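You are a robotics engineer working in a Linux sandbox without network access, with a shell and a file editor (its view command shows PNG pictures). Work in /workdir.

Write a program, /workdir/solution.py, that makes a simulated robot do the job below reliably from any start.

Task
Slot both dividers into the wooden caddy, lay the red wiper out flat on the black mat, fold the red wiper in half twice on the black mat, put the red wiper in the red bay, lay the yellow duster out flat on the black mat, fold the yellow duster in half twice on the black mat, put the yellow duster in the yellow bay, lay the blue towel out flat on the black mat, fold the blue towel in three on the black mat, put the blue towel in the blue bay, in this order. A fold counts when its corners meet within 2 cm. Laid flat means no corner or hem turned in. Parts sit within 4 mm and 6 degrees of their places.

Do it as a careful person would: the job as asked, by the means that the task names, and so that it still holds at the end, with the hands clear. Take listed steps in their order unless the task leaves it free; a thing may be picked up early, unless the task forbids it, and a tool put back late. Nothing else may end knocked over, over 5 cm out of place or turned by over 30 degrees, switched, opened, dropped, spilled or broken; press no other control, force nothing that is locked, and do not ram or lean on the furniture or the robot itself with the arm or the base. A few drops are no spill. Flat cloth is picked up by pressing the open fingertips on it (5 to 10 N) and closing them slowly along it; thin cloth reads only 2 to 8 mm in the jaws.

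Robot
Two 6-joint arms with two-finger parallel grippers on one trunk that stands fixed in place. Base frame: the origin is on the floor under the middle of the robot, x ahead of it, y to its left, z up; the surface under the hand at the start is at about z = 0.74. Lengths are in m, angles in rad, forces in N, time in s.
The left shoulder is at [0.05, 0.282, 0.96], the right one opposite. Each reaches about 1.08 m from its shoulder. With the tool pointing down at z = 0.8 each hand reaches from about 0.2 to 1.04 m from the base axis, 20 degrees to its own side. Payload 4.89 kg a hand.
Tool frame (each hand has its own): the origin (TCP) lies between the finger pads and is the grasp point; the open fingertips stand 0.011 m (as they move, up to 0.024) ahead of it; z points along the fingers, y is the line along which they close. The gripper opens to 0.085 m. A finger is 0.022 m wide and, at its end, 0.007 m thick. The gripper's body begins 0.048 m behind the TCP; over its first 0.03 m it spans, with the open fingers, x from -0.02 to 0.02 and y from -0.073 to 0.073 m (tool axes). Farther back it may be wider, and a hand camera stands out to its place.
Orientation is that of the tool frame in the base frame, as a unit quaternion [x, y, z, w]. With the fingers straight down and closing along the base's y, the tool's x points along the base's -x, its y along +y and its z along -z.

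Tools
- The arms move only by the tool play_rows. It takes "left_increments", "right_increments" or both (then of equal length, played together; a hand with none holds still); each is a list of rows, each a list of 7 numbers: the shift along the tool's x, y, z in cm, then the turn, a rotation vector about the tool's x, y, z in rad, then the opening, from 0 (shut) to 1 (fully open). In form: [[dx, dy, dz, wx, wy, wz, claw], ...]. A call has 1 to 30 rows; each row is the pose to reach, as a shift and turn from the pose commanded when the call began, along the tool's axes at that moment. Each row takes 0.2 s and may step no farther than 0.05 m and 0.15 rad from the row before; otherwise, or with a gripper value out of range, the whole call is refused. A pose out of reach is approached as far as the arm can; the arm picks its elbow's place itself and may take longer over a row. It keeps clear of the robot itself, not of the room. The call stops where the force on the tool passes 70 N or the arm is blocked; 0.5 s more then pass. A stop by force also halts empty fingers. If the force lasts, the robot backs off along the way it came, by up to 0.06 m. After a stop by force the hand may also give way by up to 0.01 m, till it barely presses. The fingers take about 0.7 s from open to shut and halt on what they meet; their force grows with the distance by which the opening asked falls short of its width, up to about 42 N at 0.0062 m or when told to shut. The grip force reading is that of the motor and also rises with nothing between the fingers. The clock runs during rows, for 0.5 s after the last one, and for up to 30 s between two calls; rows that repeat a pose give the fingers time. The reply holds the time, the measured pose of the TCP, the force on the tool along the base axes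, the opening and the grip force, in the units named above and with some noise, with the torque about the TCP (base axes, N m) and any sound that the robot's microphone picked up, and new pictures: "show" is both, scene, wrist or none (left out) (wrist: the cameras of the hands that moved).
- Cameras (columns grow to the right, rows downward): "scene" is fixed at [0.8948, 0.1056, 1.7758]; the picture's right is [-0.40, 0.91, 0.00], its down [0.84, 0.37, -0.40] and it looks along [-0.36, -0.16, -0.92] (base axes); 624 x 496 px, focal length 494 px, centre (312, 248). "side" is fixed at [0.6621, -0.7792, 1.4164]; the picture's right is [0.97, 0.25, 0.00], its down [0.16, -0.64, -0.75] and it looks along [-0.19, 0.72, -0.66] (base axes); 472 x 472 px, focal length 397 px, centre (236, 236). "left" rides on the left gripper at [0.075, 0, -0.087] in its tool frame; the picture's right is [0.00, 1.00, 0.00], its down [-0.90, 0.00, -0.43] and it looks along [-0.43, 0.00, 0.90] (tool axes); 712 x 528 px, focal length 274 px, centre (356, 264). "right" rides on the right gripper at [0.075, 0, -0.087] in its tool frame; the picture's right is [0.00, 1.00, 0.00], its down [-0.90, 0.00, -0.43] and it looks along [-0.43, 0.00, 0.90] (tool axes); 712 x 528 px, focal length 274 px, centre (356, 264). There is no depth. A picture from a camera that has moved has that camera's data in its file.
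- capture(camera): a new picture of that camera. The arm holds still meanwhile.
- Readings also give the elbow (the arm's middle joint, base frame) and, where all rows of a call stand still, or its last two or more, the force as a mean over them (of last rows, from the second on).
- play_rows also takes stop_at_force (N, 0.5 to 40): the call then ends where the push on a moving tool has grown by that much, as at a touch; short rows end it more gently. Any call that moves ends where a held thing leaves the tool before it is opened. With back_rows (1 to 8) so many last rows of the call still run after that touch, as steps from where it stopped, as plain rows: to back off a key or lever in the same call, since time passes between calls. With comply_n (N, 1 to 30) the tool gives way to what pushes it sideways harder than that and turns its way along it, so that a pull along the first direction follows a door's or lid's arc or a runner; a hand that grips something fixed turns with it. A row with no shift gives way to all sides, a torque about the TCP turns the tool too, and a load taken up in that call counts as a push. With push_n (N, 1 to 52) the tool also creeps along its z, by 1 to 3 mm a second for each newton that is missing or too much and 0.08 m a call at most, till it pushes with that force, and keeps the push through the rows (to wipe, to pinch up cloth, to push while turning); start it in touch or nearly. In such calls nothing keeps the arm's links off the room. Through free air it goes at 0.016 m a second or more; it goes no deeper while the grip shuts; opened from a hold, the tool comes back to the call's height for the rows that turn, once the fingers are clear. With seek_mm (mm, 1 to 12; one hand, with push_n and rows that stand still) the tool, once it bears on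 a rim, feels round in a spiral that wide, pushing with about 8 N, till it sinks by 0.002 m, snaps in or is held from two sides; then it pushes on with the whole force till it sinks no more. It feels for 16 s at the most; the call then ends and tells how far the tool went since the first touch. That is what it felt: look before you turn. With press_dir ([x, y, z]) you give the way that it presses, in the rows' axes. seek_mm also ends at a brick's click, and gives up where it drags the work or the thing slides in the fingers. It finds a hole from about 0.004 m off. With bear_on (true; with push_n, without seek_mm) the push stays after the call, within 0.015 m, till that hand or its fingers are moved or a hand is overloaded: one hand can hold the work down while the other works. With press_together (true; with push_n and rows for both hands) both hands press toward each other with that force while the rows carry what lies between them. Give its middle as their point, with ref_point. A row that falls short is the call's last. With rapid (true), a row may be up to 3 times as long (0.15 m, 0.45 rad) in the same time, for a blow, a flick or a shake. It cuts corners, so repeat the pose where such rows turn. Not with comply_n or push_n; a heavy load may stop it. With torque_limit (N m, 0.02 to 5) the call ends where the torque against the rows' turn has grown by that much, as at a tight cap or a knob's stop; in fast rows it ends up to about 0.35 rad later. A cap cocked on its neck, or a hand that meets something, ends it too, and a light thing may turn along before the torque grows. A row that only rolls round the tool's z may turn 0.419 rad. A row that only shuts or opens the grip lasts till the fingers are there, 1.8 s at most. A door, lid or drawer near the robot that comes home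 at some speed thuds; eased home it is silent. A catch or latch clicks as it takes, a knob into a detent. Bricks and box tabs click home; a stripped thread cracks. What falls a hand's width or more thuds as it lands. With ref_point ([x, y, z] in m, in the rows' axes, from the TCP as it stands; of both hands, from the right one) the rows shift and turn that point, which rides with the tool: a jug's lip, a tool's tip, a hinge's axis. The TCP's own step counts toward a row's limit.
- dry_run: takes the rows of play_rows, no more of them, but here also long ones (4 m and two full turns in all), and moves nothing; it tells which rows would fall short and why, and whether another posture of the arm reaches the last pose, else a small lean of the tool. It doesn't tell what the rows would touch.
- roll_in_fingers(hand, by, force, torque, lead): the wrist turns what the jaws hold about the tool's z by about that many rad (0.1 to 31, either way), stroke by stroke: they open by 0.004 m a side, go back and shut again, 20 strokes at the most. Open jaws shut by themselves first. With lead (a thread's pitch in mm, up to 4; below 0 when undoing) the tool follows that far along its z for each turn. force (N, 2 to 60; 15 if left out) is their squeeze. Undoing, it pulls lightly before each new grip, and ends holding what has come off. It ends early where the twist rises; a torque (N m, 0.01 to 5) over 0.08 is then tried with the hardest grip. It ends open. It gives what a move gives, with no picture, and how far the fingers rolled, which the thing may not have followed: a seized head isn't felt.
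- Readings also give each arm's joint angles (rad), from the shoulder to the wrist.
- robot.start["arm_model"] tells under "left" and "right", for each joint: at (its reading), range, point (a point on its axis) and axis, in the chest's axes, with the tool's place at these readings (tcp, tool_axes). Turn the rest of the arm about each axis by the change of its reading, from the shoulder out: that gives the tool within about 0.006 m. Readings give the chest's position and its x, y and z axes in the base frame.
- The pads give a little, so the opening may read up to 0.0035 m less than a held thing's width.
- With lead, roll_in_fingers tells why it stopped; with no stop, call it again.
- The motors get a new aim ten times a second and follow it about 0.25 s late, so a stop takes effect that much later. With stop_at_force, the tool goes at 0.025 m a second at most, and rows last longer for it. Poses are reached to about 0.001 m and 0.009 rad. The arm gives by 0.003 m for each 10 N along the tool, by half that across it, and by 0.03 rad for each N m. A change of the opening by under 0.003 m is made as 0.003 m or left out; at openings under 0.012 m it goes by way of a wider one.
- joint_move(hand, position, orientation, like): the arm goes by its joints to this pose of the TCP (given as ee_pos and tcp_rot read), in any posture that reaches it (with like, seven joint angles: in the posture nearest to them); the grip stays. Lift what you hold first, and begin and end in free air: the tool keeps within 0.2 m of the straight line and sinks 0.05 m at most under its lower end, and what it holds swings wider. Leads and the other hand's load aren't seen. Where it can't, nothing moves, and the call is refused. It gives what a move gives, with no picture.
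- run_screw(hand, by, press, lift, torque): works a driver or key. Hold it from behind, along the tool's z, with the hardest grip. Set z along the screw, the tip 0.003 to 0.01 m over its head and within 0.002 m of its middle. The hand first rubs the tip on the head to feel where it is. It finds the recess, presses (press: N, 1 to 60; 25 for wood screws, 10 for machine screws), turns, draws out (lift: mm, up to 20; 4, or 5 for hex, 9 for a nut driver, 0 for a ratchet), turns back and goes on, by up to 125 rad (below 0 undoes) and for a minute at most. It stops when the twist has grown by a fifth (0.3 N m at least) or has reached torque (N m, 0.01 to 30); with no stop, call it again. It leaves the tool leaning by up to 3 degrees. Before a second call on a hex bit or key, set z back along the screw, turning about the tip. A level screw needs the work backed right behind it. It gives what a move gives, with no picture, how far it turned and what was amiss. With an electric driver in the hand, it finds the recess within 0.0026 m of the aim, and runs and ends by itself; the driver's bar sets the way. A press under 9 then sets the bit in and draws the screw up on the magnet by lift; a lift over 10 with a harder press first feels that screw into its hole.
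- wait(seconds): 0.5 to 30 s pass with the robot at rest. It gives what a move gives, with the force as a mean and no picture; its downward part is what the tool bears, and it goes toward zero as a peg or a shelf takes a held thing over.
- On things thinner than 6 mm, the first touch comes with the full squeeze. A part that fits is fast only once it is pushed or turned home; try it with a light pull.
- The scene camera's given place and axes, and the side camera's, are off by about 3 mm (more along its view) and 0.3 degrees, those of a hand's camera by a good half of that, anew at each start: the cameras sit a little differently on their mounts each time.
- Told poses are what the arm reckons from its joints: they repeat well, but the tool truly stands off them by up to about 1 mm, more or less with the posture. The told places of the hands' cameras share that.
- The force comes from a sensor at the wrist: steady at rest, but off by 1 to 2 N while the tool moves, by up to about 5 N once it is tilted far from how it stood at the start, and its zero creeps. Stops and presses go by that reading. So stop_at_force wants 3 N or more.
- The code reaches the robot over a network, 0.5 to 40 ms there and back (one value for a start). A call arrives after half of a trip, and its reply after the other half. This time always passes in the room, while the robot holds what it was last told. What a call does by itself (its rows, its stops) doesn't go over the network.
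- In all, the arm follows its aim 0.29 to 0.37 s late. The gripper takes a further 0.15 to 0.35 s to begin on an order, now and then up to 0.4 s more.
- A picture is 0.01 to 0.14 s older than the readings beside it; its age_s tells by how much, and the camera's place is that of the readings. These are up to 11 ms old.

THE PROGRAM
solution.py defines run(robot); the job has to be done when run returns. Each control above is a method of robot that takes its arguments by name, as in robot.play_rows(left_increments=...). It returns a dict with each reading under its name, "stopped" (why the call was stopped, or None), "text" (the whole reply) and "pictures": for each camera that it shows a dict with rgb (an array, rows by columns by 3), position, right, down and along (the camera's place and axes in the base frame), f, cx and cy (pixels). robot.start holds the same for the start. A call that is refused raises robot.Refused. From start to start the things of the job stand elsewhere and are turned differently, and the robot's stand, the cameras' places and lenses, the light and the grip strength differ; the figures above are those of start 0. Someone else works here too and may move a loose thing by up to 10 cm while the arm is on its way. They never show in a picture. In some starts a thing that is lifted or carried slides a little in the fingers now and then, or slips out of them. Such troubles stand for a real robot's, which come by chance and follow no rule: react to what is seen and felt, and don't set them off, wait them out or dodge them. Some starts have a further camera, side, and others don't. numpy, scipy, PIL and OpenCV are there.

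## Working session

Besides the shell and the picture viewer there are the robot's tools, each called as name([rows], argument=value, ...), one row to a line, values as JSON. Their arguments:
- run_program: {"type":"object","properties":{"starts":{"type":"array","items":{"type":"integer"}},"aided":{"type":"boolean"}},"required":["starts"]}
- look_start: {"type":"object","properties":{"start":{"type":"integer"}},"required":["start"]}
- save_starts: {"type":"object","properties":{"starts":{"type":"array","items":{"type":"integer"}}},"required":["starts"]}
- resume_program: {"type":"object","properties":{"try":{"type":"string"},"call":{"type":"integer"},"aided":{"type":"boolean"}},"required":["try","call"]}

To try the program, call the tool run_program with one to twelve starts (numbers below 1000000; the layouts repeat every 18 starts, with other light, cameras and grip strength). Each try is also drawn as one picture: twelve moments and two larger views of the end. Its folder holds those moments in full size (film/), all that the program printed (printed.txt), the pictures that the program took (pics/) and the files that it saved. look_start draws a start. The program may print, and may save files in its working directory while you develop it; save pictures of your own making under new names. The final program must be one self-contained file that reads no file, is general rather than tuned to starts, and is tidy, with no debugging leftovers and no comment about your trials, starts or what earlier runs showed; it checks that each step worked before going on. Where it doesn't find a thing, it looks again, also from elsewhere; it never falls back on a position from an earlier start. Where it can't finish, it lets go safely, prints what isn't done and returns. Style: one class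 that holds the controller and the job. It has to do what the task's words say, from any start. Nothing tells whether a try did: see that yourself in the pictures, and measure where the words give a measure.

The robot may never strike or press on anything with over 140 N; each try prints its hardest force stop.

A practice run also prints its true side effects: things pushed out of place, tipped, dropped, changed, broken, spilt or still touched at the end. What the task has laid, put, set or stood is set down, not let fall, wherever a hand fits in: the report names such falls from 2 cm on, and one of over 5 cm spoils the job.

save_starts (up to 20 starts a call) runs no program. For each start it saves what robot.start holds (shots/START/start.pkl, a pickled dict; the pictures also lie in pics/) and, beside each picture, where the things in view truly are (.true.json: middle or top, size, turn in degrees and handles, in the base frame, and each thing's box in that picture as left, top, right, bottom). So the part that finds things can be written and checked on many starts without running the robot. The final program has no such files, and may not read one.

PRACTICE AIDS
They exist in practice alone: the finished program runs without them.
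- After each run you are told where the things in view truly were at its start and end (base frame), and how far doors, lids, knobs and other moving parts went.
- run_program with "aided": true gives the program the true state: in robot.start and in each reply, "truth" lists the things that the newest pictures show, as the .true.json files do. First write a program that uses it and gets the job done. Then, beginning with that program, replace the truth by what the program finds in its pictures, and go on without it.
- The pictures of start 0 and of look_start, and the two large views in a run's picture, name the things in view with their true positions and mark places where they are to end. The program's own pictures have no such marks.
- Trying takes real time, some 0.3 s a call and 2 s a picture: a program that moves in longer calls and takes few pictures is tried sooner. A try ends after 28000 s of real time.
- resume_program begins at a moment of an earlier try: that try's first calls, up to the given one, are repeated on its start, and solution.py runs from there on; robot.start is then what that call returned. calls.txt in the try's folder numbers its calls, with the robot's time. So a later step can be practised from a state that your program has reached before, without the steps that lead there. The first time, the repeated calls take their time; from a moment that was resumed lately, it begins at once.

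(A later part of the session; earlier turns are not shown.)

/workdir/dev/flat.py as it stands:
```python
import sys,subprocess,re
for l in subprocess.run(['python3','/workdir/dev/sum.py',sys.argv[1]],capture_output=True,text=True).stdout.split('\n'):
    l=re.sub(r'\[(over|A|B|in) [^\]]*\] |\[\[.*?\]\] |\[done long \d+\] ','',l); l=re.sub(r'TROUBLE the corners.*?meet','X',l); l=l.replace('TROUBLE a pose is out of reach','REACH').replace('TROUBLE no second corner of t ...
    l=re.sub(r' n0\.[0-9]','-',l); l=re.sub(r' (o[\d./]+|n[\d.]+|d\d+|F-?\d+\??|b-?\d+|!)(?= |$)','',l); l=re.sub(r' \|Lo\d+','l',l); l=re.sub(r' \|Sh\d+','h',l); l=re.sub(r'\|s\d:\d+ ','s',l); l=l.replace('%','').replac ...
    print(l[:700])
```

```bash
cd /workdir; cat src/p4.py src/p5.py
```

```text
    # ------------------------------------------------------------------ a cloth that hangs from one hand
    # Places on it are reckoned from the holding hand, in axes that turn with that hand.

    @staticmethod
    def peg(holder, z=1.29):
        """Where a hand holds up a cloth for the other one."""
        return np.array([0.6, SIDE[holder] * 0.03, z])

    def level(self, hand):
        """Fingers nearly level and pointing at the hanging cloth, the camera under them."""
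        return self.down(-SIDE[hand] * 1.05, -1.35)

    def side_view(self, colour, holder):
        """The hanging cloth as the other hand sees it, on the upright plane (across, up) through the holding hand."""
        pic, (top, rot) = self.picture(OTHER[holder]), self.measured(holder)
        across = self.at(self.left_of(self.unit((top - pic["position"])[:2])), 0)
        ticks = np.linspace(-0.21, 0.21, 421)
        view = self.sample(pic, top + ticks[:, None, None] * across + (ticks[None, :, None] - 0.21) * UP)
        mask = self.colour_mask(view, colour, 0.2)
        found = [outline for outline in self.outlines(mask, np.array([0, -0.21]), 0.21, least=0.001)
                 if np.abs(outline[outline[:, 1] > -0.16, 0]).min(initial=1) < 0.04]
        self.hung(view, pic, colour, top, across, found)  #D
        if not found:
            raise RuntimeError("the cloth slipped out of the hand")
        inside = cv2.fillPoly(np.zeros((421, 421), np.uint8), [np.int32((found[0] + [0.21, 0.42])[:, ::-1] * 1000 + 0.5)], 1)
        back = self.spin(-self.yaw(rot))
        return dict(outline=found[0], outside=ndimage.distance_transform_edt(inside == 0) / 1000,
                    eye=back.apply(pic["position"] - top), across=back.apply(across),
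                    name=self.imname,  #D
                    )

    def scan(self, colour, holder):
        """Turn the hanging cloth in front of the other hand's camera and return the views."""
        hand, top, views = OTHER[holder], self.peg(holder), []
        rot = self.level(hand)
        yaw = -SIDE[holder] * np.pi / 2
        self.move({holder: [(top, self.down(yaw))] * 2,
                   hand: [(self.at(top - rot.apply(UP * 0.195), 0.985), rot, JAW)]}, beat=SWING, **BRISK)
        top[2] = min(top[2], 0.945 - self.side_view(colour, holder)["outline"][:, 1].min())
        for index in range(1, 7):
            self.move({holder: [(top, self.down(yaw + SIDE[holder] * index * np.pi / 6))] * 2})
            views.append(self.side_view(colour, holder))
        self.views = views  #D
        return views

    @staticmethod
    def misfit(views, points):
        """How far points lie outside of the cloth's outlines, at the worst."""
        worst = 0
        for view in views:
            rays = points - view["eye"]
            seen = view["eye"] - rays * (view["eye"][:2] @ view["eye"][:2] / (rays[:, :2] @ view["eye"][:2]))[:, None]
            cells = [1000 * (seen @ view["across"] + 0.21), 1000 * (seen[:, 2] + 0.42)]
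            worst = np.maximum(worst, ndimage.map_coordinates(view["outside"], cells, order=1, mode="nearest"))
        return worst

    def locate(self, views, view, point):
        """The place in space of a point on the outline of one view."""
        seen = point[0] * view["across"] + point[1] * UP
        places = seen + np.linspace(-0.1, 0.1, 101)[:, None] * self.unit(seen - view["eye"])
        misfit = self.misfit(views, places)
        return places[misfit < misfit.min() + 0.001].mean(0)

    def lowest_tip(self, views):
        """The lowest point of the hanging cloth, with the level direction in which its tip is broadest."""
        tips = [view["outline"][view["outline"][:, 1].argmin()] for view in views]
        widths = [np.ptp(view["outline"][np.linalg.norm(view["outline"] - tip, axis=1) < 0.03, 0])
                  for view, tip in zip(views, tips)]
        point = np.median([self.locate(views, view, tip) for view, tip in zip(views, tips)], axis=0)
        broadest = self.heading(sum(width * self.toward(2 * self.heading(view["across"])) for view, width in zip(views, widths))) / 2
        return dict(point=point, headings=(broadest, broadest + np.pi), up=0.013)

    def best_shoulder(self, views, missed):
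        """The point on the hanging cloth's lower hem that stands out nearest to a side corner, or None."""
        found = []
        for view in views:
            for corner in self.corners(view["outline"]):
                outward = -self.unit(sum(corner["sides"]))
                point = self.locate(views, view, corner["point"])
                if abs(outward[0]) > 0.3 and outward[1] < 0.3 and 0.175 < np.linalg.norm(point) < 0.3:
                    out = view["across"] * np.sign(outward[0])
                    across = point + UP * 0.01 - out * 0.015 + np.linspace(-0.04, 0.04, 81)[:, None] * np.cross(UP, out)
                    bulk = np.sum(self.misfit(views, across) < 0.002) / 1000
                    cost = (max(np.linalg.norm(point), 0.215) + 0.5 * bulk + 0.0006 * max(corner["angle"], 80)
                            + 4 * self.misfit(views, point[None])[0]
                            + sum(0.05 for place in missed if np.linalg.norm(place - point) < 0.025))
                    found.append(dict(point=point, headings=(self.heading(out),), up=0.01, deep=0.024, cost=cost,
                                      seen=(view["name"], corner["point"]),  #D
                                      ))
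        return min(found, default=None, key=lambda one: one["cost"] - 0.01 * min(3, sum(
            np.linalg.norm(one["point"] - other["point"]) < 0.012 for other in found)))

    def nip(self, holder, target):
        """Take a point of the hanging cloth with the other hand and bring the hands side by side. True if both hold."""
        hand = OTHER[holder]
        rot = self.level(hand)
        ahead = self.at(self.toward(self.yaw(rot)), 0)
        top = self.peg(holder, min(self.peg(holder)[2], 0.96 - target["point"][2]))
        yaw = min((self.unwound(holder, top, self.yaw(rot) + np.pi - heading) for heading in target["headings"]),
                  key=lambda yaw: abs(yaw - self.easy_yaw(holder, top)))
        yaw = self.within_twist(holder, top, yaw)
        place = top + self.spin(yaw).apply(target["point"]) + UP * target["up"] + ahead * (target["deep"] - FINGERTIP)
        self.move({holder: [(top, self.down(yaw))], hand: [(place - ahead * 0.13, rot, 0.046)]}, beat=SWING, **BRISK)
        self.move({hand: [place - ahead * 0.05]})
        self.aimed(hand, top + self.spin(yaw).apply(target["point"]), target)  #D
        self.move({hand: [place, place, (None, None, 0.0)]}, step=0.025)
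        self.tag += f' n{self.opening(hand) * 1000:.1f}'  #D
        if not self.holds(hand):
            self.go(hand, place - ahead * 0.1, gap=0.04)
            return False
        line = top - place
        span = max(np.linalg.norm(line) - 0.03, 0.17)
        routes = {holder: [], hand: []}
        for f in (1 / 3, 2 / 3, 1):
            middle = (1 - f) * (place + line / 2) + f * np.array([0.6, 0, 1.1])
            half = self.unit((1 - f) * self.unit(line) + f * np.array([0, SIDE[holder], 0])) * span / 2
            turn = f * (SIDE[holder] * np.pi / 2 - self.yaw(rot))
            routes[holder].append((middle + half, self.down(self.within_twist(holder, middle + half, yaw + turn))))
            routes[hand].append((middle - half, self.down(self.yaw(rot) + turn, -1.35 * (1 - f ** 2))))
        self.move(routes)
        self.tauten(0.1)
        return all(self.holds(hand) for hand in HANDS)

    # ------------------------------------------------------------------ laying a cloth out flat

    def runway(self, way, along=None):
        """A place on the line along which a cloth is dragged onto the mat, toward +x or -x; by default its start."""
        along = (-0.23 if way > 0 else -0.29) if along is None else along
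        return np.array([np.clip(self.mat[0] + way * along, 0.21, 0.76), min(self.mat[1] + 0.008, 0.16)])

    def drag_down(self, grips, way):
        """Drag the cloth that hangs between both hands over the mat's edge, which turns out a tucked hem, and let go."""
        start = self.runway(way)
        self.carry(grips, [(start, 0, height) for height in (0.29, 0.25)], beat=SWING)
        path = [(start + AHEAD * way * 0.08, 0, 0.205), (self.runway(way, 0.055 + 0.025 * way), 0, 0.028)]
        self.carry(grips, path + [(self.runway(way, 0.11), 0, height) for height in (0.009, 0.004)], step=0.035)
        self.release(grips)

    def rock(self, grips, upper):
        """Let the cloth hang from one hand for a moment, so that a flap that is folded along its diagonal falls open."""
        middle, half = np.mean(list(self.pos.values()), 0) - UP * FINGERTIP, self.distance(*self.pos.values()) / 2 - 0.002
        routes = {hand: [] for hand in HANDS}
        for tilt, (hand, grip) in itertools.product((0.45, 0.9, 0.9, 0.9, 0.9, 0.45, 0), grips.items()):
            out, lower = np.array([0, SIDE[hand]]), hand != upper
            point, z = middle[:2] + out * half * np.cos(tilt), middle[2] + half * np.sin(tilt) * (1.4 - 2 * lower)
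            routes[hand].append(self.tips(point, z, self.within_twist(hand, point, grip["yaw"]), grip["pitch"], None,
                                          out * tilt * 0.5 * lower))
        self.move(routes, may_slip=True, **BRISK)

    def spread_out(self, grips, way, upper=None):
        grips = self.lift(grips, self.runway(way) if upper is None else self.mat[:2] + AHEAD * 0.05, 0.28)
        self.tauten(max(0.28 - self.distance(*self.pos.values()), 0.02))
        if upper:
            self.rock(grips, upper)
        self.drag_down(grips, way)

    def best_pair(self, colour, outline, corners, last):
        """The best way to take a cloth by two neighbouring corners, as (cost, grips, way), or None.

        It prefers a hem of the full length, and another one than that which was last laid down, the given way.
        """
        found = []
        for first, second in itertools.permutations([corner for corner in corners if corner["doubt"] < 2.5], 2):
            line = second["point"] - first["point"]
            span, run = np.linalg.norm(line), (second["index"] - first["index"]) % len(outline) / 1000
            astray = np.arccos(np.clip([first["sides"][0] @ line / span, -second["sides"][1] @ line / span], -1, 1))
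            in_line = span > 0.205 and astray.max() < 0.3
            if not 0.18 < span < 0.295 or astray.max() > 0.9 or not (in_line or 0.225 < run < 0.33):
                continue
            doubt = first["doubt"] + second["doubt"] + astray.sum() + 1.5 * (last * line[1] > 0.15)
            doubt += np.clip(150 * (max(CLOTHS[colour]) - 0.012 - span), 0, 2)
            for way in (1, -1):
                grips = dict(zip(HANDS[::-way], (self.hem_grip(first, 1), self.hem_grip(second, 0))))
                if way * line[1] > -0.03 and all(self.can_pinch(grip) for grip in grips.values()):
                    cost = self.plan_pair(grips)
                    if cost is not None:
                        found.append((0.3 * cost + doubt + 0.15 * way, grips, way))
        return min(found, key=lambda option: option[0], default=None)

    def can_pinch(self, grip):
        """Whether both fingers stand on the same level and clear of the caddy."""
        fingers = [grip["point"] + way * 0.026 * grip["out"] - self.mat[:2] for way in (1, -1)]
        on_mat = [np.abs(finger).max() < MAT_SIZE / 2 + 0.005 for finger in fingers]
        return on_mat[0] == on_mat[1] and all(finger[1] > -0.16 or finger[0] > 0.3 for finger in fingers)

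    def first_grip(self, outline, corners):
        """The left hand's grip on the most promising tip of a crumpled cloth."""
        middle, found = outline.mean(0), []
        for corner in corners:
            for side in (0, 1):
                grip = self.hem_grip(corner, side)
                if corner["doubt"] > 2.5 or corner["runs"][1 - side] < 0.045:
                    inward = self.unit(self.unit(sum(corner["sides"])) + self.unit(middle - corner["point"]))
                    grip = dict(point=corner["point"] + inward * 0.03, out=self.left_of(inward) if side else -inward)
                grip["body"] = self.heading(sum(corner["sides"]))
                turn = self.wrap(-np.pi / 2 - grip["body"])
                for cost, yaw, pitch in self.stances("left", grip, self.mat, turn, (0, -0.2, 0.2, -0.4, 0.4, -0.6))[:1]:
                    cost += min(corner["doubt"], 4) - 12 * self.distance(corner["point"], middle)
                    cost += 3 * (not self.can_pinch(grip)) - 5 * min(corner["runs"][1 - side], 0.08)
                    cost += sum(2 for point in self.missed if self.distance(point, grip["point"]) < 0.02)
                    found.append((cost, dict(grip, yaw=yaw, pitch=pitch)))
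        if not found:
            raise RuntimeError("no tip of the cloth is in reach")
        return min(found, key=lambda option: option[0])[1]

    def lay_down(self, second, pinched):
        """Lay down a cloth that the second hand has just taken in the air, face up if the left hand still has its pinch."""
        yaws = {hand: self.unwound(hand, self.pos[hand], self.yaw(self.rot[hand])) for hand in HANDS}
        body = pinched["body"] + yaws["left"] - pinched["yaw"] if pinched else 0
        way = -1 if np.cos(body) > 0 else 1
        grips = {hand: dict(yaw=yaw - self.wrap(yaw - np.pi / 2, np.pi), pitch=0.0, out=AHEAD * way) for hand, yaw in yaws.items()}
        if pinched:
            yaw = yaws["left"] + self.wrap(self.heading([-way, -1]) - body)
            grips["left"].update(yaw=yaw, out=self.toward(self.heading(pinched["out"]) + yaw - pinched["yaw"]) * ("give" in pinched))
        self.tag += f' b{np.degrees(self.wrap(body + np.pi / 2)):.0f}' * bool(pinched)  #D
        self.rock(grips, second)
        self.drag_down(grips, way)

    def open_up(self, colour, outline, corners):
        """Lift a crumpled cloth, pass it on until it hangs by a corner, and spread it between that and a second one."""
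        grip = self.first_grip(outline, corners)
        self.mark('S', [grip])  #D
        if not self.pinch({"left": grip}, 0.038):
            self.missed.append(grip["point"])
            return self.put_back({"left": grip})
        self.missed = []
        self.go("left", self.pos["left"] + self.at(self.unit(self.mat[:2] - grip["point"]) * 0.08, 0.2))
        holder, missed = "left", []
        for count in range(6):
            views, hand = self.scan(colour, holder), OTHER[holder]
            lowest, shoulder = self.lowest_tip(views), self.best_shoulder(views, missed)
            by_corner = np.linalg.norm(lowest["point"]) > 0.29 and shoulder and len(missed) < 2
            target = shoulder if by_corner or (shoulder and count == 2) else dict(lowest, deep=0.034 if missed else 0.022)
            if not self.nip(holder, target):
                missed.append(target["point"])
            if self.holds(hand):
                if by_corner and self.holds(holder):
                    return self.lay_down(hand, grip)
                self.move({holder: [(None, None, 0.06), self.pos[holder] + [0, SIDE[holder] * 0.06, 0.06]]})
                holder, missed, grip = hand, [], None
        raise RuntimeError("no second corner of the cloth could be taken")

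    def survey(self, colour, outline):
        """How a nearly flat cloth falls short of its shape: at its corners, along its LINES and anywhere on its hems."""
        quad = self.facing(self.fit_quad(outline), 0)
        tips = outline[np.linalg.norm(outline[:, None] - quad, axis=2).argmin(0)]
        lengths = np.array([self.distance(tips[i], tips[j]) for i, j in LINES])
        size = CLOTHS[colour][::1 if lengths[:4] @ [-1, 1, -1, 1] > 0 else -1]
        ring = np.float32(quad * 1000)
        return dict(quad=quad, tips=tips, lacking=np.linalg.norm(quad - tips, axis=1),
                    short=np.r_[size, size, [np.hypot(*size)] * 2] - lengths,
                    astray=max(abs(cv2.pointPolygonTest(ring, (1000 * x, 1000 * y), True)) for x, y in outline[::4]) / 1000)

    def on_mat(self, outline):
        return np.abs(outline - self.mat[:2]).max() < MAT_SIZE / 2 + 0.002

    def lies_lengthwise(self, colour, outline):
        """Whether the long hems of an oblong cloth run away from the robot; then the hands cannot fold it side by side."""
        quad = self.facing(self.fit_quad(outline), 0)
        along, across = self.distance(quad[:2].mean(0), quad[2:].mean(0)), self.distance(quad[1:3].mean(0), quad[::3].mean(0))
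        return np.ptp(CLOTHS[colour]) > 0 and along > max(across, 0.263)

    def stretch(self, first, second, middle, amount):
        """Come down on two corners from the middle, which lays them flat if they stand up, and draw them apart."""
        grips = {hand: dict(grip, slant=1.25 * self.unit(grip["point"] - middle) * [abs(grip["out"][1]) > 0.5, 1])
                 for hand, grip in self.abreast(first, second).items()}
        self.stage(grips)
        self.press(grips, 3, min(amount / 2 + 0.003, 0.012))
        self.leave()

    def smooth(self, colour, outline):
        """Work the last flaws out of a cloth that is spread on the mat. Return its outline and whether it lies flat."""
        tries = np.zeros(len(LINES))
        for count in range(7):
            if count:
                outline = self.look_at_cloth(colour)
            flaws = self.survey(colour, outline)
            self.note('FLAT', np.int32(flaws["short"] * 1000), np.int32(flaws["lacking"] * 1000), int(flaws["astray"] * 1000))  #D
            tucked = count > 1 and flaws["short"][:4].max() > 0.022
            if tucked or flaws["lacking"].max() > 0.018 or flaws["short"][:4].max() > 0.034:
                return outline, False
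            middle = flaws["quad"].mean(0)
            points = [tip + self.unit(middle - tip) * 0.022 for tip in (flaws["tips"] + flaws["quad"]) / 2]
            needs = np.r_[flaws["short"][:4], flaws["short"][4:] - flaws["short"][:3:-1] + 0.002]
            urges = np.maximum(needs, flaws["lacking"][np.array(LINES)].max(1) + 0.1 * needs) - 0.005 * tries
            urges *= [self.feasible(self.abreast(points[i], points[j])) for i, j in LINES]
            worst = urges.argmax()
            if urges[worst] < 0.0065 or count == 6:
                break
            tries[worst] += 1
            self.note('ACT', f's{worst}:{needs[worst] * 1000:.0f}')  #D
            self.stretch(*(points[i] for i in LINES[worst]), middle, max(needs[worst], 0))
        return outline, self.on_mat(outline) and max(flaws["lacking"].max(), flaws["astray"], needs.max() - 0.003) < 0.0095

    def lay_flat(self, colour):
        """Lay a cloth out flat on the mat and return its outline."""
        spreadings = way = 0    # how often in a row the cloth has been taken by two corners, and which way it then went
        for _ in range(24):
            try:
                outline = self.look_at_cloth(colour)
                share = self.area(outline) / np.prod(CLOTHS[colour])
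                spread = share > 0.85 and self.area(self.fit_quad(outline)) < self.area(outline) + 0.003
                if spread and self.on_mat(outline) and not self.lies_lengthwise(colour, outline):
                    outline, flat = self.smooth(colour, outline)
                    if flat and not self.lies_lengthwise(colour, outline):
                        return outline
                corners = self.corners(outline)
                pair = self.best_pair(colour, outline, corners, way) if share > (0.56, 0.72, 0.8, 9)[spreadings] else None
                spreadings += 1
                if not pair:
                    spreadings = way = 0
                    self.open_up(colour, outline, corners)
                    continue
                _, grips, way = pair
                self.mark('P', grips.values())  #D
                if self.pinch(grips):
                    upper = min(HANDS, key=lambda hand: self.distance(grips[hand]["point"], outline.mean(0)))
                    self.spread_out(grips, way, upper if share < 0.78 else None)
                else:
                    self.put_back(grips)
            except RuntimeError as trouble:
                self.set_down(trouble)
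        raise RuntimeError(f"the {colour} cloth does not come to lie flat")

    def set_down(self, trouble):
        """After trouble: lower any cloth still held onto the mat, open and get the hands clear."""
        print(f"trouble: {trouble}")
        self.note('TROUBLE', trouble); self.tag += ' !'  #D
        holding = [hand for hand in HANDS if self.holds(hand) and self.opening(hand) < 0.012]
        if not holding:
            return self.leave()
        for hand in set(HANDS) - set(holding):
            self.go(hand, gap=max(self.opening(hand) + 0.015, PINCH))
            self.rise(HANDS, 0.15)
            self.move({hand: [self.pos[hand] + [0, SIDE[hand] * 0.08, 0.03], self.aside(hand)]})
        self.rise(holding, 0.3)
        shift = self.mat - np.mean([self.pos[hand] for hand in holding], axis=0)
        self.move({hand: [self.at(self.pos[hand] + shift + [ahead, 0, 0], self.mat[2] + height)
                          for ahead, height in ((-0.04, 0.3), (0.08, 0.04), (0.08, 0.04))] + [(None, None, PINCH)] * 3
                   for hand in holding}, may_slip=True)
        return self.leave(holding)
```

```bash
cd /workdir; cat src/p8.py src/p9.py; cat src/dbg.py src/e112.py src/e116.py; cat dev/v.sh
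```

```text
    def lies_in_bay(self, colour):
        """Whether a cloth covers the label of its bay, and the outline of what lies of it elsewhere on the caddy."""
        bay = PATCHES[colour]
        centre = self.at(self.placed(self.caddy, bay), FLOOR)
        self.move({"left": [self.aside("left")]}, **BRISK)
        pic = self.look_from("right", self.placed(self.caddy, (bay[0], bay[1] - 0.06)), TABLE + 0.3, self.caddy[2] - np.pi / 2)
        self.inbay(pic, centre)  #D
        covered = np.mean(self.shades(self.top_view(pic, centre, 0.025))[1] < 0.22) < 0.01
        mask = np.uint8(self.colour_mask(self.top_view(pic, centre, 0.36), colour, 0.55))
        self.blank(mask, pic, centre, 0.001, np.add(bay, (0, 0, 0.026, 0.026)), (FLOOR, RIM))
        for outline in self.outlines(self.wider_than(mask, 7), centre, 0.36, least=0.0002):
            if np.all(np.abs(self.local(self.caddy, outline)) < np.array(CADDY[2:]) / 2 + 0.025, axis=1).any():
                return covered, outline
        return covered, None

    def fetch_back(self, colour):
        """Lift a cloth out of the caddy, if it lies in it or on it. True if it is then in the right hand."""
        covered, stray = self.lies_in_bay(colour)
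        if not covered and stray is None:
            return False
        near = np.array(PATCHES[colour][:2]) if stray is None else self.local(self.caddy, stray.mean(0))
        places = [np.clip(near, *self.box_corners(np.subtract(bay, (0, 0, 0.06, 0.06)))[::2])
                  for bay in ([PATCHES[colour]] if covered else PATCHES.values())]
        point = self.placed(self.caddy, min(places, key=lambda place: self.distance(place, near)))
        grips = {"right": dict(point=point, out=np.zeros(2), yaw=self.caddy[2], pitch=0.0)}
        self.stage(grips)
        self.go("right", *self.hold_at("right", grips["right"], 0.07, PINCH))
        self.go("right", *self.hold_at("right", grips["right"], 0.004, PINCH), stop_at_force=4)
        self.play({"right": [(self.pos["right"], self.rot["right"], gap) for gap in [PINCH] * 4 + [0.0] * 2]}, True, push_n=6)
        return self.lifts(grips)

    # ------------------------------------------------------------------ the job

    def fold(self, colour, outline, leniency):
        """Fold a cloth that lies flat, and return the quad that it then covers. Its creases make it look a little larger."""
        size, quad = np.array(CLOTHS[colour][::-1]), self.fit_quad(outline)
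        if colour == "blue":
            self.fold_in_three(colour, self.facing(quad, np.pi))
            return self.folded(colour, size / (1, 3) + 0.004, np.multiply((0.011, 0.007), leniency))
        self.fold_in_half(self.facing(quad, 0))
        quad = self.folded(colour, size / (1, 2) + 0.0015, np.multiply((0.006, 0.005), leniency))
        self.fold_again(colour, self.facing(quad, np.pi / 2))
        return self.folded(colour, size / 2 + 0.003, np.multiply((0.008, 0.007), leniency))

    def put_away(self, colour):
        """Lay a cloth out flat, fold it and put it in its bay. If a step fails, begin again on the mat."""
        for leniency in (1, 1, 1, 1.1, 1.2, 1.3, 1.6, 2):
            stowing = False
            try:
                outline = self.lay_flat(colour)
                self.note('RES', 'flat', int(self.robot.clock))  #D
                quad, stowing = self.fold(colour, outline, leniency), True
                self.find_caddy()
                (self.stow_strip if colour == "blue" else self.stow_packet)(colour, quad)
                covered, stray = self.lies_in_bay(colour)
                if covered and stray is None:
                    return
                raise RuntimeError(f"the {colour} cloth does not lie in its bay")
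            except RuntimeError as trouble:
                self.set_down(trouble)
                if stowing and self.fetch_back(colour):
                    self.set_down(f"the {colour} cloth goes back to the mat")
        raise RuntimeError(f"the {colour} cloth could not be folded and stowed")

    def work(self):
        """Do the steps in their order, and tell what is left undone."""
        steps = [(f"slot in the {name} divider", self.slot_divider, name) for name in SLOTS]
        steps += [(f"lay out, fold and stow the {colour} cloth", self.put_away, colour) for colour in CLOTHS]
        undone = []
        for title, step, which in steps:
            try:
                if self.caddy is None:
                    self.find_mat()
                    self.find_caddy()
                step(which)
                self.note('RES', 'done', which, int(self.robot.clock))  #D
            except (RuntimeError, self.robot.Refused) as trouble:
                undone.append(f"{title} ({trouble})")
                self.note('TROUBLE', 'UNDONE', trouble)  #D
                with contextlib.suppress(RuntimeError, self.robot.Refused):
                    self.set_down(trouble)
        with contextlib.suppress(RuntimeError, self.robot.Refused):
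            self.rise(HANDS, 0.25)
        print("not done: " + "; ".join(undone) if undone else "all done")


def run(robot):
    CaddyJob(robot).work()

import os, pickle, time, traceback
NAMES={'red':'red wiper','yellow':'yellow duster','blue':'blue towel'}
class TimeUp(BaseException): pass
class Rec:
    cap=1e9
    def __init__(s, r):
        s.r=r; s.start=r.start; s.Refused=r.Refused; s.f=open('log.txt','w'); s.n=0; s.T={}; s.take(r.start); s.clock=r.start.get('clock',0)
    def take(s,rep):
        for x in rep.get('truth') or []: s.T[x['name']]=x
    def log(s,*a):
        print(*a,file=s.f,flush=True)
    def __getattr__(s,name):
        def call(**kw):
            if s.clock>s.cap: raise TimeUp
            try: rep=getattr(s.r,name)(**kw)
            except Exception as e:
                s.log('REFUSED',name,e); raise
            s.n+=1; s.take(rep); s.clock=rep.get('clock',s.clock)
            o={k:v for k,v in kw.items() if 'incre' not in k}
            line=f"#{s.n} {s.clock:.1f} {name if name!='play_rows' else ''}{o if o else ''}"
            for h in ('left','right'):
                if (h+'_increments' in kw or name=='wait' or kw.get('hand')==h) and h+'_ee_pos' in rep:
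                    line+=f" | {h[0].upper()} {rep[h+'_ee_pos']} F{rep[h+'_wrist_force']} o{rep[h+'_opening']*1000:.1f}".replace(', ',',')+(' T'+str(rep[h+'_torque']) if 'push_n' in kw else '')
            if rep.get('stopped'): line+=' STOP '+str(rep['stopped'])[:110]
            extra=[l for l in rep.get('text','').split('\n') if not l.startswith(('clock','left_','right_','chest','left joints','right joints','stopped in','stops so far'))]
            if extra and name!='capture': line+=' TXT '+' / '.join(extra)[:300]
            s.log(line)
            for c,p in (rep.get('pictures') or {}).items():
                q=dict(p); q['rgb']=cv2.imencode('.png',p['rgb'])[1]
                pickle.dump({'pic':q,'truth':rep.get('truth')},open(f'c{s.n:03d}_{c}.pkl','wb'))
            return rep
        return call
class Dbg(CaddyJob):
    tag=''
    def note(s,*a):
        s.robot.log('  *',*[np.round(x,4).tolist() if isinstance(x,(np.ndarray,float)) else x for x in a])
    V=(.056,.037,.008)
    def px(s,p): return tuple(int(round(x)) for x in ((np.array(p[:2])-s.view[1])*1000)[::-1])
    def draw(s,c,colour):
        im=np.ascontiguousarray(s.view[0][...,::-1]*255).clip(0,255).astype(np.uint8); t=s.robot.T.get(NAMES[colour]); s.lasttag=tag=s.tag; s.tag=''; s.colour=colour
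        if c is not None:
            for p in c[::3]: cv2.circle(im,s.px(p),0,(255,255,255))
            for k in s.corners(c):
                if k['doubt']<4: cv2.putText(im,f"{k['doubt']:.1f}",s.px(k['point']-s.unit(sum(k['sides']))*0.02-[0,0.015]),0,0.6,(0,255,0),2,cv2.LINE_AA)
            tag+=f' A{s.area(c)*1e4:.0f}'
        if t:
            for i,p in enumerate(t['own_corners']):
                cv2.circle(im,s.px(p),3,(255,255,0),-1); cv2.putText(im,str(i),s.px(p),0,0.6,(255,255,0),2,cv2.LINE_AA)
            tag+=f" {t['lies_open']*100:.0f}%"
            s.note('truth',colour,t['lies_open'],t['top_z'],t['own_corners'])
        s.note('SEE',colour,tag)
        cv2.putText(im,f"{s.robot.n}{tag}",(5,40),0,0.65,(0,255,255),2,cv2.LINE_AA)
        s.im=im; s.imname=f'v{s.robot.n:03d}.jpg'; cv2.imwrite(s.imname,im)
    def mark(s,text,grips):
        for g in grips:
            for w in(1,-1):
                f=g['point']+w*0.024*g['out']; n=s.left_of(g['out'])*0.011; cv2.line(s.im,s.px(f-n),s.px(f+n),(255,0,255),4)
        cv2.putText(s.im,text,(115,540),0,1.2,(255,0,255),3); cv2.imwrite(s.imname,s.im); s.note('ACT',text)
    def hung(s,view,pic,colour,top,across,found):
        s.colour=colour
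        im=np.ascontiguousarray(view.transpose(1,0,2)[::-1,::-1,::-1]*255).clip(0,255).astype(np.uint8); P=lambda q:(int(round(210-q[0]*1000)),int(round(-q[1]*1000)))
        for c in found[:1]:
            for q in c[::4]: cv2.circle(im,P(q),0,(0,0,0))
        t=s.robot.T.get(NAMES[colour]); u=s.unit((top-pic['position'])[:2])
        for i,p in enumerate(t['own_corners'] if t else []):
            d=np.array(p)-pic['position']; q=pic['position']+d*((top-pic['position'])[:2]@u)/(d[:2]@u)-top
            c=(255,255,0) if (np.array(p)-top)[:2]@u<0 else (255,0,255); cv2.circle(im,P((q@across,q[2])),2,c,-1); cv2.putText(im,str(i),P((q@across,q[2])),0,0.5,c,1,cv2.LINE_AA)
        if t: s.note('HANG',top,s.yaw(s.rot['left']),s.yaw(s.rot['right']),t['own_corners'])
        if s.tag: s.note('SEE',colour,s.tag)
        im=im[90:400,105:315].copy(); cv2.putText(im,f'{s.robot.n}{s.tag}',(2,14),0,0.5,(0,255,0),1,cv2.LINE_AA); s.tag=''
        s.imname=f'h{s.robot.n:03d}.jpg'; cv2.imwrite(s.imname,im)
    def aimed(s,hand,p,target):
        if 'seen' in target:
            f,q=target['seen']; im=cv2.imread(f); cv2.circle(im,(int(105-q[0]*1000),int(-90-q[1]*1000)),10,(0,200,0),2); cv2.imwrite(f,im)
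        s.note('ACT',('Sh' if 'seen' in target else 'Lo')+f"{np.linalg.norm(target['point'])*1000:.0f}")
        return
        pic=s.picture(hand); T=np.array(s.robot.T[NAMES[s.colour]]['own_corners']); i=np.linalg.norm(T-p,axis=1).argmin()
        s.note('RES',i,np.round(s.spin(-s.yaw(s.rot[hand])).apply(T[i]-p)*1000).astype(int))
        im=pic['rgb'][...,::-1].copy(); cv2.circle(im,tuple(s.project(pic,p).astype(int).tolist()),6,(0,255,0),2)
        for q in T: cv2.circle(im,tuple(np.clip(s.project(pic,q),-99,999).astype(int).tolist()),3,(255,255,0),-1)
        cv2.imwrite(f'h{s.robot.n:03d}.jpg',im[::-1,::-1][60:460,206:506])
    way=np.array([1.,0])
    def offs(s):
        if not s.robot.T: return ''
        t=s.robot.T[NAMES[s.colour]]; T=np.array(t['own_corners']); D=np.linalg.norm(T[:,None]-T[None],axis=2)*1000; air=t['top_z']>0.84
        if not air and s.colour!='blue': T=T[np.argsort(T[:,2],kind='stable')]; D=np.linalg.norm(T[:,None]-T[None],axis=2)*1000
        Q=np.c_[-T[:,2] if air else T[:,:2]@-s.way,T[:,:2]@s.left_of(-s.way)]*1000; f=lambda v:'%d,%d'%tuple(np.round(v))
        if s.colour=='blue' or D.max()<150: txt=' '.join(f(q-Q.mean(0)) for q in Q)+('' if s.colour=='blue' or air else f' ={D.max():.0f}')
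        else: o=np.argsort(-T[:,1]); txt=' '.join(n+f(Q[max(p)]-Q[min(p)]) for n,p in (('L',o[:2]),('R',o[2:])))
        return txt+('' if air else f" h{(t['top_z']-0.744)*1000:.0f}")
    def spy(s,tag,way=None):
        if way is not None: s.way=way
        if not s.robot.T: return
        for cam in ('left','right','scene'):
            s.robot.T.pop(NAMES[s.colour],0); s.picture(cam)
            if NAMES[s.colour] in s.robot.T: return s.note('FOLD',tag,s.offs())
    def snap(s,cam,p='g'):
        im=s.picture(cam)['rgb'][230:410,266:446,::-1]; im=cv2.resize(np.uint8(np.clip(im,0,1)**.7*255),(360,360),interpolation=cv2.INTER_CUBIC)
        cv2.imwrite(f'{p}{s.robot.n:03d}.jpg',im)
    def hem(s,ends):
        t=s.robot.T.get(NAMES[s.colour]); e=''
        if t: T=np.array(t['own_corners']); T=T[np.argsort(T[:,2])[:2]]; e=f'/{s.distance(*T)*1000:.0f} e{s.distance(T.mean(0),np.mean(ends,0))*1000:.0f}'
        s.note('FOLD',f'hem a{(np.mean(ends,0)-s.mat[:2])[0]*1000:.0f} s{s.distance(*ends)*1000:.0f}{e}')
    def close(s,pic,c,txt):
        im=np.ascontiguousarray(s.top_view(pic,c,0.165,0.0005)[...,::-1]*255).clip(0,255).astype(np.uint8)
        for p in s.robot.T[NAMES[s.colour]]['own_corners'] if s.robot.T else []:
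            cv2.circle(im,tuple(int(x) for x in ((p[:2]-c[:2]+0.165)*2000)[::-1]),3,(255,255,0),-1)
        cv2.putText(im,txt,(5,650),0,1,(0,255,255),2,cv2.LINE_AA); cv2.imwrite(f'f{s.robot.n:03d}.jpg',im)
    def judge(s,sides,flaws):
        s.note('FOLD','Q'+'/'.join('%d'%x for x in sides*1000)+f" a{flaws['astray']*1000:.0f}"+s.lasttag,s.offs()); os.remove(s.imname)
        s.close(s.view[2],s.at(flaws['quad'].mean(0),s.mat[2]+0.003),s.offs())
    def inbay(s,pic,c):
        s.note('FOLD','BAY'+s.tag,s.offs()); s.tag=''; s.close(pic,c,s.offs())
    def held(s,tag):
        txt=tag+' F%.0f'%s.force('right')[2]
        if s.robot.T:
            s.picture('right'); pos=s.measured('right')[0]; t=min((s.robot.T[n+' divider'] for n in SLOTS if n+' divider' in s.robot.T),key=lambda t:s.distance(t['centre'],pos))
            txt+=' '+','.join('%.0f'%x for x in (t['centre']-pos)*1000)+f" t{t['tilt']} z{(t['foot_top_z'][0]-0.7)*1000:.0f}"
        s.note('RES',txt)
STARTS=[[0.5426, 0.2492, 1.0047], [0.5435, 0.1382, 1.0821], [0.6012, 0.3192, 1.0434], [0.5409, 0.1473, 1.0404], [0.5166, 0.2174, 1.0913], [0.6286, 0.2641, 1.0818], [0.6659, 0.305, 1.0062], [0.5519, 0.0977, 1.0902], [0.6188, 0.2939, 1.0737], [0.5923, 0.3202, 1.0646], [0.6824, 0.3433, 1.0726], [0.5719, 0.2745, 1.0612], [0.5277, 0.1916, 1.0394], [0.5976, 0.3557, 0.9914], [0.5326, 0.1744, 1.0662], [0.5139, 0.2244, 1.0403], [0.658, 0.2508, 1.086], [0.598, 0.4542, 1.0277]]
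def startno(robot): return int(np.argmin(np.linalg.norm(np.array(STARTS)-robot.start['left_ee_pos'],axis=1)))
def resumed(robot,E):
    r=Rec(robot); s=E(r); s.picture('left'); s.picture('scene'); s.mat=np.array(r.T['black mat']['top']); s.caddy=np.r_[r.T['wooden caddy']['centre'][:2],0]
    s.colour=min((c for c in NAMES if NAMES[c] in r.T),key=lambda c:s.distance(r.T[NAMES[c]]['centre'],s.mat)); return r,s
def shot(s):
    ims=[]
    for cam in HANDS:
        im=s.picture(cam)['rgb'][250:390,311:401,::-1]; ims.append(cv2.resize(np.uint8(np.clip(im,0,1)**.7*255),(180,280),interpolation=cv2.INTER_CUBIC))
    im=np.hstack(ims); txt=f'g{s.G()*1000:.0f}'+s.tag[-9:]; s.note('FOLD',txt); cv2.putText(im,txt,(5,270),0,.7,(255,255,0),2,cv2.LINE_AA); cv2.imwrite(f'r{s.robot.n:03d}.jpg',im)
Dbg.shot=shot
class E(Dbg):
    def lay_flat(s,colour):
        s.colour=colour; o=Dbg.lay_flat(s,colour); s.robot.cap=min(max(s.robot.cap,s.robot.clock+120),CAP+100); return o
def run(robot):
    r=Rec(robot); s=E(r); r.cap=CAP
    try: s.work()
    except TimeUp: pass
    except Exception: r.log(traceback.format_exc())
class E(Dbg):
    n=0
    def lay_flat(s,colour):
        s.colour=colour; o=Dbg.lay_flat(s,colour); s.n+=1; s.robot.cap=min(max(s.robot.cap,s.robot.clock+110),CAP+80); s.V=VS[(s.k+s.n)%len(VS)]; s.note('FOLD',f'V{(s.k+s.n)%len(VS)}'+colour[0]); return o
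    def folded(s,colour,size,slack): return Dbg.folded(s,colour,size,(.025,.025))
def run(robot):
    k=startno(robot); r=Rec(robot); s=E(r); r.cap=CAP; s.k=k
    try:
        s.find_mat(); s.find_caddy()
        for colour in ORDER(k): s.put_away(colour); s.note('RES','stowed',int(r.clock))
    except TimeUp: pass
    except Exception: r.log(traceback.format_exc())
cd /workdir; python3 src/build.py $1; shift; for a in "$@"; do echo "$a" >> solution.py; done
```

```bash
cd /workdir; cat src/p1.py; python3 dev/flat.py 116 | cut -c1-900
```

```text
    # ------------------------------------------------------------------ seeing

    def picture(self, camera):
        """A new picture, freed of the mount's error and of the colour cast that the grey table first had."""
        pic = self.robot.capture(camera=camera)["pictures"][camera]
        pic = dict(pic, rgb=np.float32(pic["rgb"]) / 255)
        if camera in self.mounts:
            pic["position"] = pic["position"] + self.rot[camera].apply(self.mounts[camera])
        if camera not in self.casts:
            pixels, cast = self.top_view(pic, np.array([0.62, 0, TABLE]), 0.28, 0.004).reshape(-1, 3), 1
            for _ in range(2):
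                grey = pixels[(pixels / cast).min(1) > np.maximum(0.2, 0.72 * (pixels / cast).max(1))]
                if len(grey):
                    cast = np.median(grey[grey[:, 1] > 0.7 * np.percentile(grey[:, 1], 90)], axis=0)
                    cast /= cast.mean()
            self.casts[camera] = cast
        return dict(pic, rgb=pic["rgb"] / self.casts[camera])

    @staticmethod
    def project(pic, points):
        rays = np.asarray(points, float) - pic["position"]
        depth = np.maximum(rays @ pic["along"], 1e-6)
        return np.stack([pic["cx"] - 0.5 + pic["f"] * (rays @ pic["right"]) / depth,
                         pic["cy"] - 0.5 + pic["f"] * (rays @ pic["down"]) / depth], -1).astype(np.float32)

    def sample(self, pic, points):
        """The colours (0 to 1) that a picture shows at a grid of points in space."""
        return cv2.remap(pic["rgb"], self.project(pic, points), None, cv2.INTER_LINEAR)

    def top_view(self, pic, centre, half, cell=0.001):
        """The level square around centre as seen from above; rows run along x and columns along y."""
        ticks = np.arange(-half, half + cell / 2, cell)
        return self.sample(pic, centre + np.stack(np.broadcast_arrays(ticks[:, None], ticks[None, :], 0), -1))

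    @staticmethod
    def shades(view):
        """Hue, saturation and value of a view."""
        return cv2.split(cv2.cvtColor(cv2.GaussianBlur(view, (0, 0), 0.8), cv2.COLOR_RGB2HSV))

    def colour_mask(self, view, colour, least=None):
        hue, saturation, value = self.shades(view)
        middle, spread, usual = COLOURS[colour]
        return (np.abs(self.wrap(hue - middle, 360)) < spread) & (saturation > (least or usual)) & (value * saturation > 0.04)

    @staticmethod
    def area(outline):
        following = np.roll(outline, -1, 0)
        return 0.5 * float(np.sum(outline[:, 0] * following[:, 1] - outline[:, 1] * following[:, 0]))

    def outlines(self, mask, centre, half, cell=0.001, least=0.002):
        """The blobs of a top view, largest first, each as an anticlockwise ring of points 1 mm apart."""
        mask = cv2.morphologyEx(mask.astype(np.uint8), cv2.MORPH_CLOSE, np.ones((3, 3), np.uint8))
        found = []
        for contour in cv2.findContours(mask, cv2.RETR_EXTERNAL, cv2.CHAIN_APPROX_NONE)[0]:
            if cv2.contourArea(contour) * cell ** 2 > least:
                ring = ndimage.gaussian_filter1d(contour[:, 0, ::-1] * cell + centre[:2] - half, 1, axis=0, mode="wrap")
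                ring = np.vstack([ring, ring[:1]])
                run = np.r_[0, np.cumsum(np.linalg.norm(np.diff(ring, axis=0), axis=1))]
                ring = np.stack([np.interp(np.arange(0, run[-1], 0.001), run, column) for column in ring.T], 1)
                found.append(ring if self.area(ring) > 0 else ring[::-1])
        return sorted(found, key=self.area, reverse=True)

    @staticmethod
    def fit_line(points):
        """A point on the line through the points, and its direction from the first to the last."""
        middle = points.mean(0)
        direction = np.linalg.svd(points - middle, full_matrices=False)[2][0]
        return middle, direction * np.sign(direction @ (points[-1] - points[0]) + 1e-12)

    @staticmethod
    def crossing(first, second):
        (p, u), (q, v) = first, second
        return p + u * np.linalg.lstsq(np.stack([u, -v], 1), q - p, rcond=None)[0][0]

    def fit_quad(self, outline):
        """The corners, anticlockwise, at which the four main sides of an outline would meet."""
        quad = cv2.boxPoints(cv2.minAreaRect((outline * 1000).astype(np.float32))).astype(float) / 1000
        quad = quad if self.area(quad) > 0 else quad[::-1]
        for band in (0.03, 0.008):
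            lines = []
            for start, end in zip(quad, np.roll(quad, -1, 0)):
                along = self.unit(end - start)
                share = (outline - start) @ along / max(self.distance(start, end), 1e-6)
                near = (np.abs(share - 0.5) < 0.38) & (np.abs((outline - start) @ self.left_of(along)) < band)
                points = outline[near][np.argsort(share[near])]
                lines.append(self.fit_line(points) if len(points) > 20 else (start, along))
            quad = np.array([self.crossing(lines[i - 1], lines[i]) for i in range(4)])
        return quad

    def facing(self, quad, heading):
        """A quad's corners, anticlockwise, such that its first side is the one that faces that heading."""
        outward = [self.unit(quad[i] + quad[(i + 1) % 4] - 2 * quad.mean(0)) @ self.toward(heading) for i in range(4)]
        return np.roll(quad, -int(np.argmax(outward)), 0)

    def straight_run(self, points):
        """How far a row of points runs on straight from its first one."""
        for count in range(12, len(points), 3):
            normal = self.left_of(self.unit(points[count] - points[0]))
            if np.abs((points[:count] - points[0]) @ normal).max() > 0.002 + 0.00003 * count:
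                return count / 1000
        return len(points) / 1000

    def corners(self, outline):
        """The points of a cloth's outline. Their doubt is near 0 where they look like a corner lying free."""
        before, after = outline - np.roll(outline, 10, 0), np.roll(outline, -10, 0) - outline
        bend = np.arctan2(before[:, 0] * after[:, 1] - before[:, 1] * after[:, 0], np.sum(before * after, 1))
        found = []
        for index in np.flatnonzero((bend > 0.6) & (bend == ndimage.maximum_filter1d(bend, 21, mode="wrap"))):
            arms = [outline[(index + way * np.arange(3, len(outline) // 2)) % len(outline)] for way in (1, -1)]
            runs = [self.straight_run(arm) for arm in arms]
            lines = [self.fit_line(arm[1:int(1000 * np.clip(run - 0.005, 0.022, 0.045))]) for arm, run in zip(arms, runs)]
            sides = [direction for _, direction in lines]
            angle = np.degrees(np.arccos(np.clip(sides[0] @ sides[1], -1, 1)))
            blunt = self.distance(self.crossing(*lines), outline[index])
            doubt = (abs(angle - 89) / 12 + min(max(blunt - 0.002, 0) / 0.003, 2)
                     + sum(max(0.06 - run, 0) / 0.025 for run in runs))
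            found.append(dict(index=index, point=outline[index], sides=sides, runs=runs, angle=angle, doubt=doubt))
        return found

    def cloth_outline(self, pic, colour, around, half=0.33):
        """The outline of the cloth nearest to a place, or None. The caddy, trays and what is off the table are left out."""
        centre, cell = self.at(around, self.mat[2] + 0.002), half / 330
        view = self.top_view(pic, centre, half, cell)
        mask = np.uint8(self.colour_mask(view, colour))
        mask[:max(0, int((self.mat[0] - MAT_SIZE / 2 - 0.06 - centre[0] + half) / cell))] = 0
        self.blank(mask, pic, centre, cell, np.add(CADDY, (0, 0, 0.01, 0.01)), (TABLE, RIM))
        found = []
        for outline in self.outlines(mask, centre, half, cell, least=0.004):
            boxy = self.area(outline) > 0.85 * np.prod(cv2.minAreaRect(np.float32(outline))[1])
            if self.area(outline) < 0.09 and not (boxy and self.distance(outline.mean(0), self.mat) > 0.36):
                found.append(outline)
        self.view = view, centre[:2] - half, pic  #D
        return min(found, key=lambda outline: self.distance(outline.mean(0), around), default=None)

    def blank(self, mask, pic, centre, cell, box, heights):
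        """Clear what a box of the caddy covers in the mask of a top view."""
        eye = pic["position"]
        corners = np.vstack([eye[:2] + (self.placed(self.caddy, self.box_corners(box)) - eye[:2])
                             * (eye[2] - centre[2]) / (eye[2] - z) for z in heights])
        cells = (corners - centre[:2])[:, ::-1] / cell + len(mask) / 2
        cv2.fillConvexPoly(mask, cv2.convexHull(np.int32(cells)), 0)

    def look_at_cloth(self, colour, eye=(0, 0, 0.32)):
        """Find a cloth, look straight down on it with the left hand and return its outline."""
        for shift in ((0, 0), (0.25, 0), (0.1, 0.3), (0.3, 0.3), (0.25, -0.15)):
            around = self.mat[:2] + shift
            for _ in range(3):
                pos = self.at(around, TABLE) + (eye if self.distance(around, self.mat) < 0.15 else UP * 0.26)
                self.move({"left": [(self.nearest("left", pos), self.down(), JAW)] * 3, "right": [self.aside("right")]}, **BRISK)
                pic = self.picture("left")
                outline = self.cloth_outline(pic, colour, self.mat, 0.66)
                if outline is not None:
                    outline = self.cloth_outline(pic, colour, outline.mean(0))
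                if outline is None:
                    break
                if self.distance(outline.mean(0), around) < 0.12:
                    self.draw(outline, colour)  #D
                    return outline
                around = outline.mean(0)
        raise RuntimeError(f"the {colour} cloth is not in sight")

0: 22 Slh 98 s99 s100 P98 [flat 175] 53 27 [stowed 289] 27 Slh 46 Sh [REACH] [REACH] 36 Sh 75 Sh 70 P91 s95 s94 s96 s96 [flat 636] 49 27
2: 27 Slh-h-lh 82 P95 s93 s93 s95 P95 s95 s94 P94 s94 s95 s94 s93 s94 s94 Sh-h 48 Sh 85 P86 P95 P94 Sh-h
3: 30 Slh 45 Sh 76 P74 Shh 79 P96 s97 s98 s98 [flat 344] 51 27 [stowed 459] 32 Sh 61 Sh 96 s97 s98 s98 P95 s98 s99 s98 [flat 679] 51 27
5: 25 Sl-lh 50 Slh 93 P96 s99 s100 s100 [flat 298] 49 27 [stowed 415] 21 Sh 47 Sh [REACH] [REACH] 30 Sll-hlh
7: 24 Sh 71 P93 s93 s95 s96 s100 [flat 181] 53 27 [stowed 294] 23 Sh 48 Slh 80 Sh 35 Sh 40 Slh-h 82 P
9: 21 Slh 89 P98 s97 s98 [flat 170] 53 27 [stowed 305] 23 Sh 74 P95 s96 s99 s100 [flat 439] 50 29 [X] 29 Slh 43 Slh 88 s4:37
10: 25 Slh-h 49 Sh 90 P98 s99 [flat 236] 51 26 [stowed 347] 30 Slh 68 P86 P88 s89 s90 P93 s96 s97 s97 s98 [flat 603] 52 25
11: 23 Sh 48 Sh 62 Sh 80 P95 P95 P95 Sh 75 Sllh 41 Slh 61 Sh-h 81 P91 Sh
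12: 29 Slh 77 P97 s98 s99 s100 [flat 180] 53 27 [stowed 295] 28 Sh 91 P98 s97 [flat 396] 51 27 [stowed 514] 26 Sh 98 P99 s99 [flat 609] 38 [stowed 678]
14: 31 Sh 86 P97 s99 s100 [flat 133] 53 28 [stowed 244] 23 Sh 97 s98 s98 s5:-2 98 [flat 340] 49 27 [stowed 447] 25 Sh 79 P98 P86 P97 s97 s100 [flat 614] 42 [stowed 683]
15: 20 Slh 87 P96 s99 s100 [flat 170] 52 27 [stowed 288] 20 Sh 79 P93 P89 P93 s96 s98 s98 [flat 473] 53 26 [stowed 586] 27 Sh 95 P97 Sh
16: 23 Slh 56 Sh 89 P95 s98 s100 [flat 234] 53 27 [stowed 354] 30 Sh-h-hlh 96 P87 P97 s97 s98 [flat 604] 51 28 [X] 28 Sl
```

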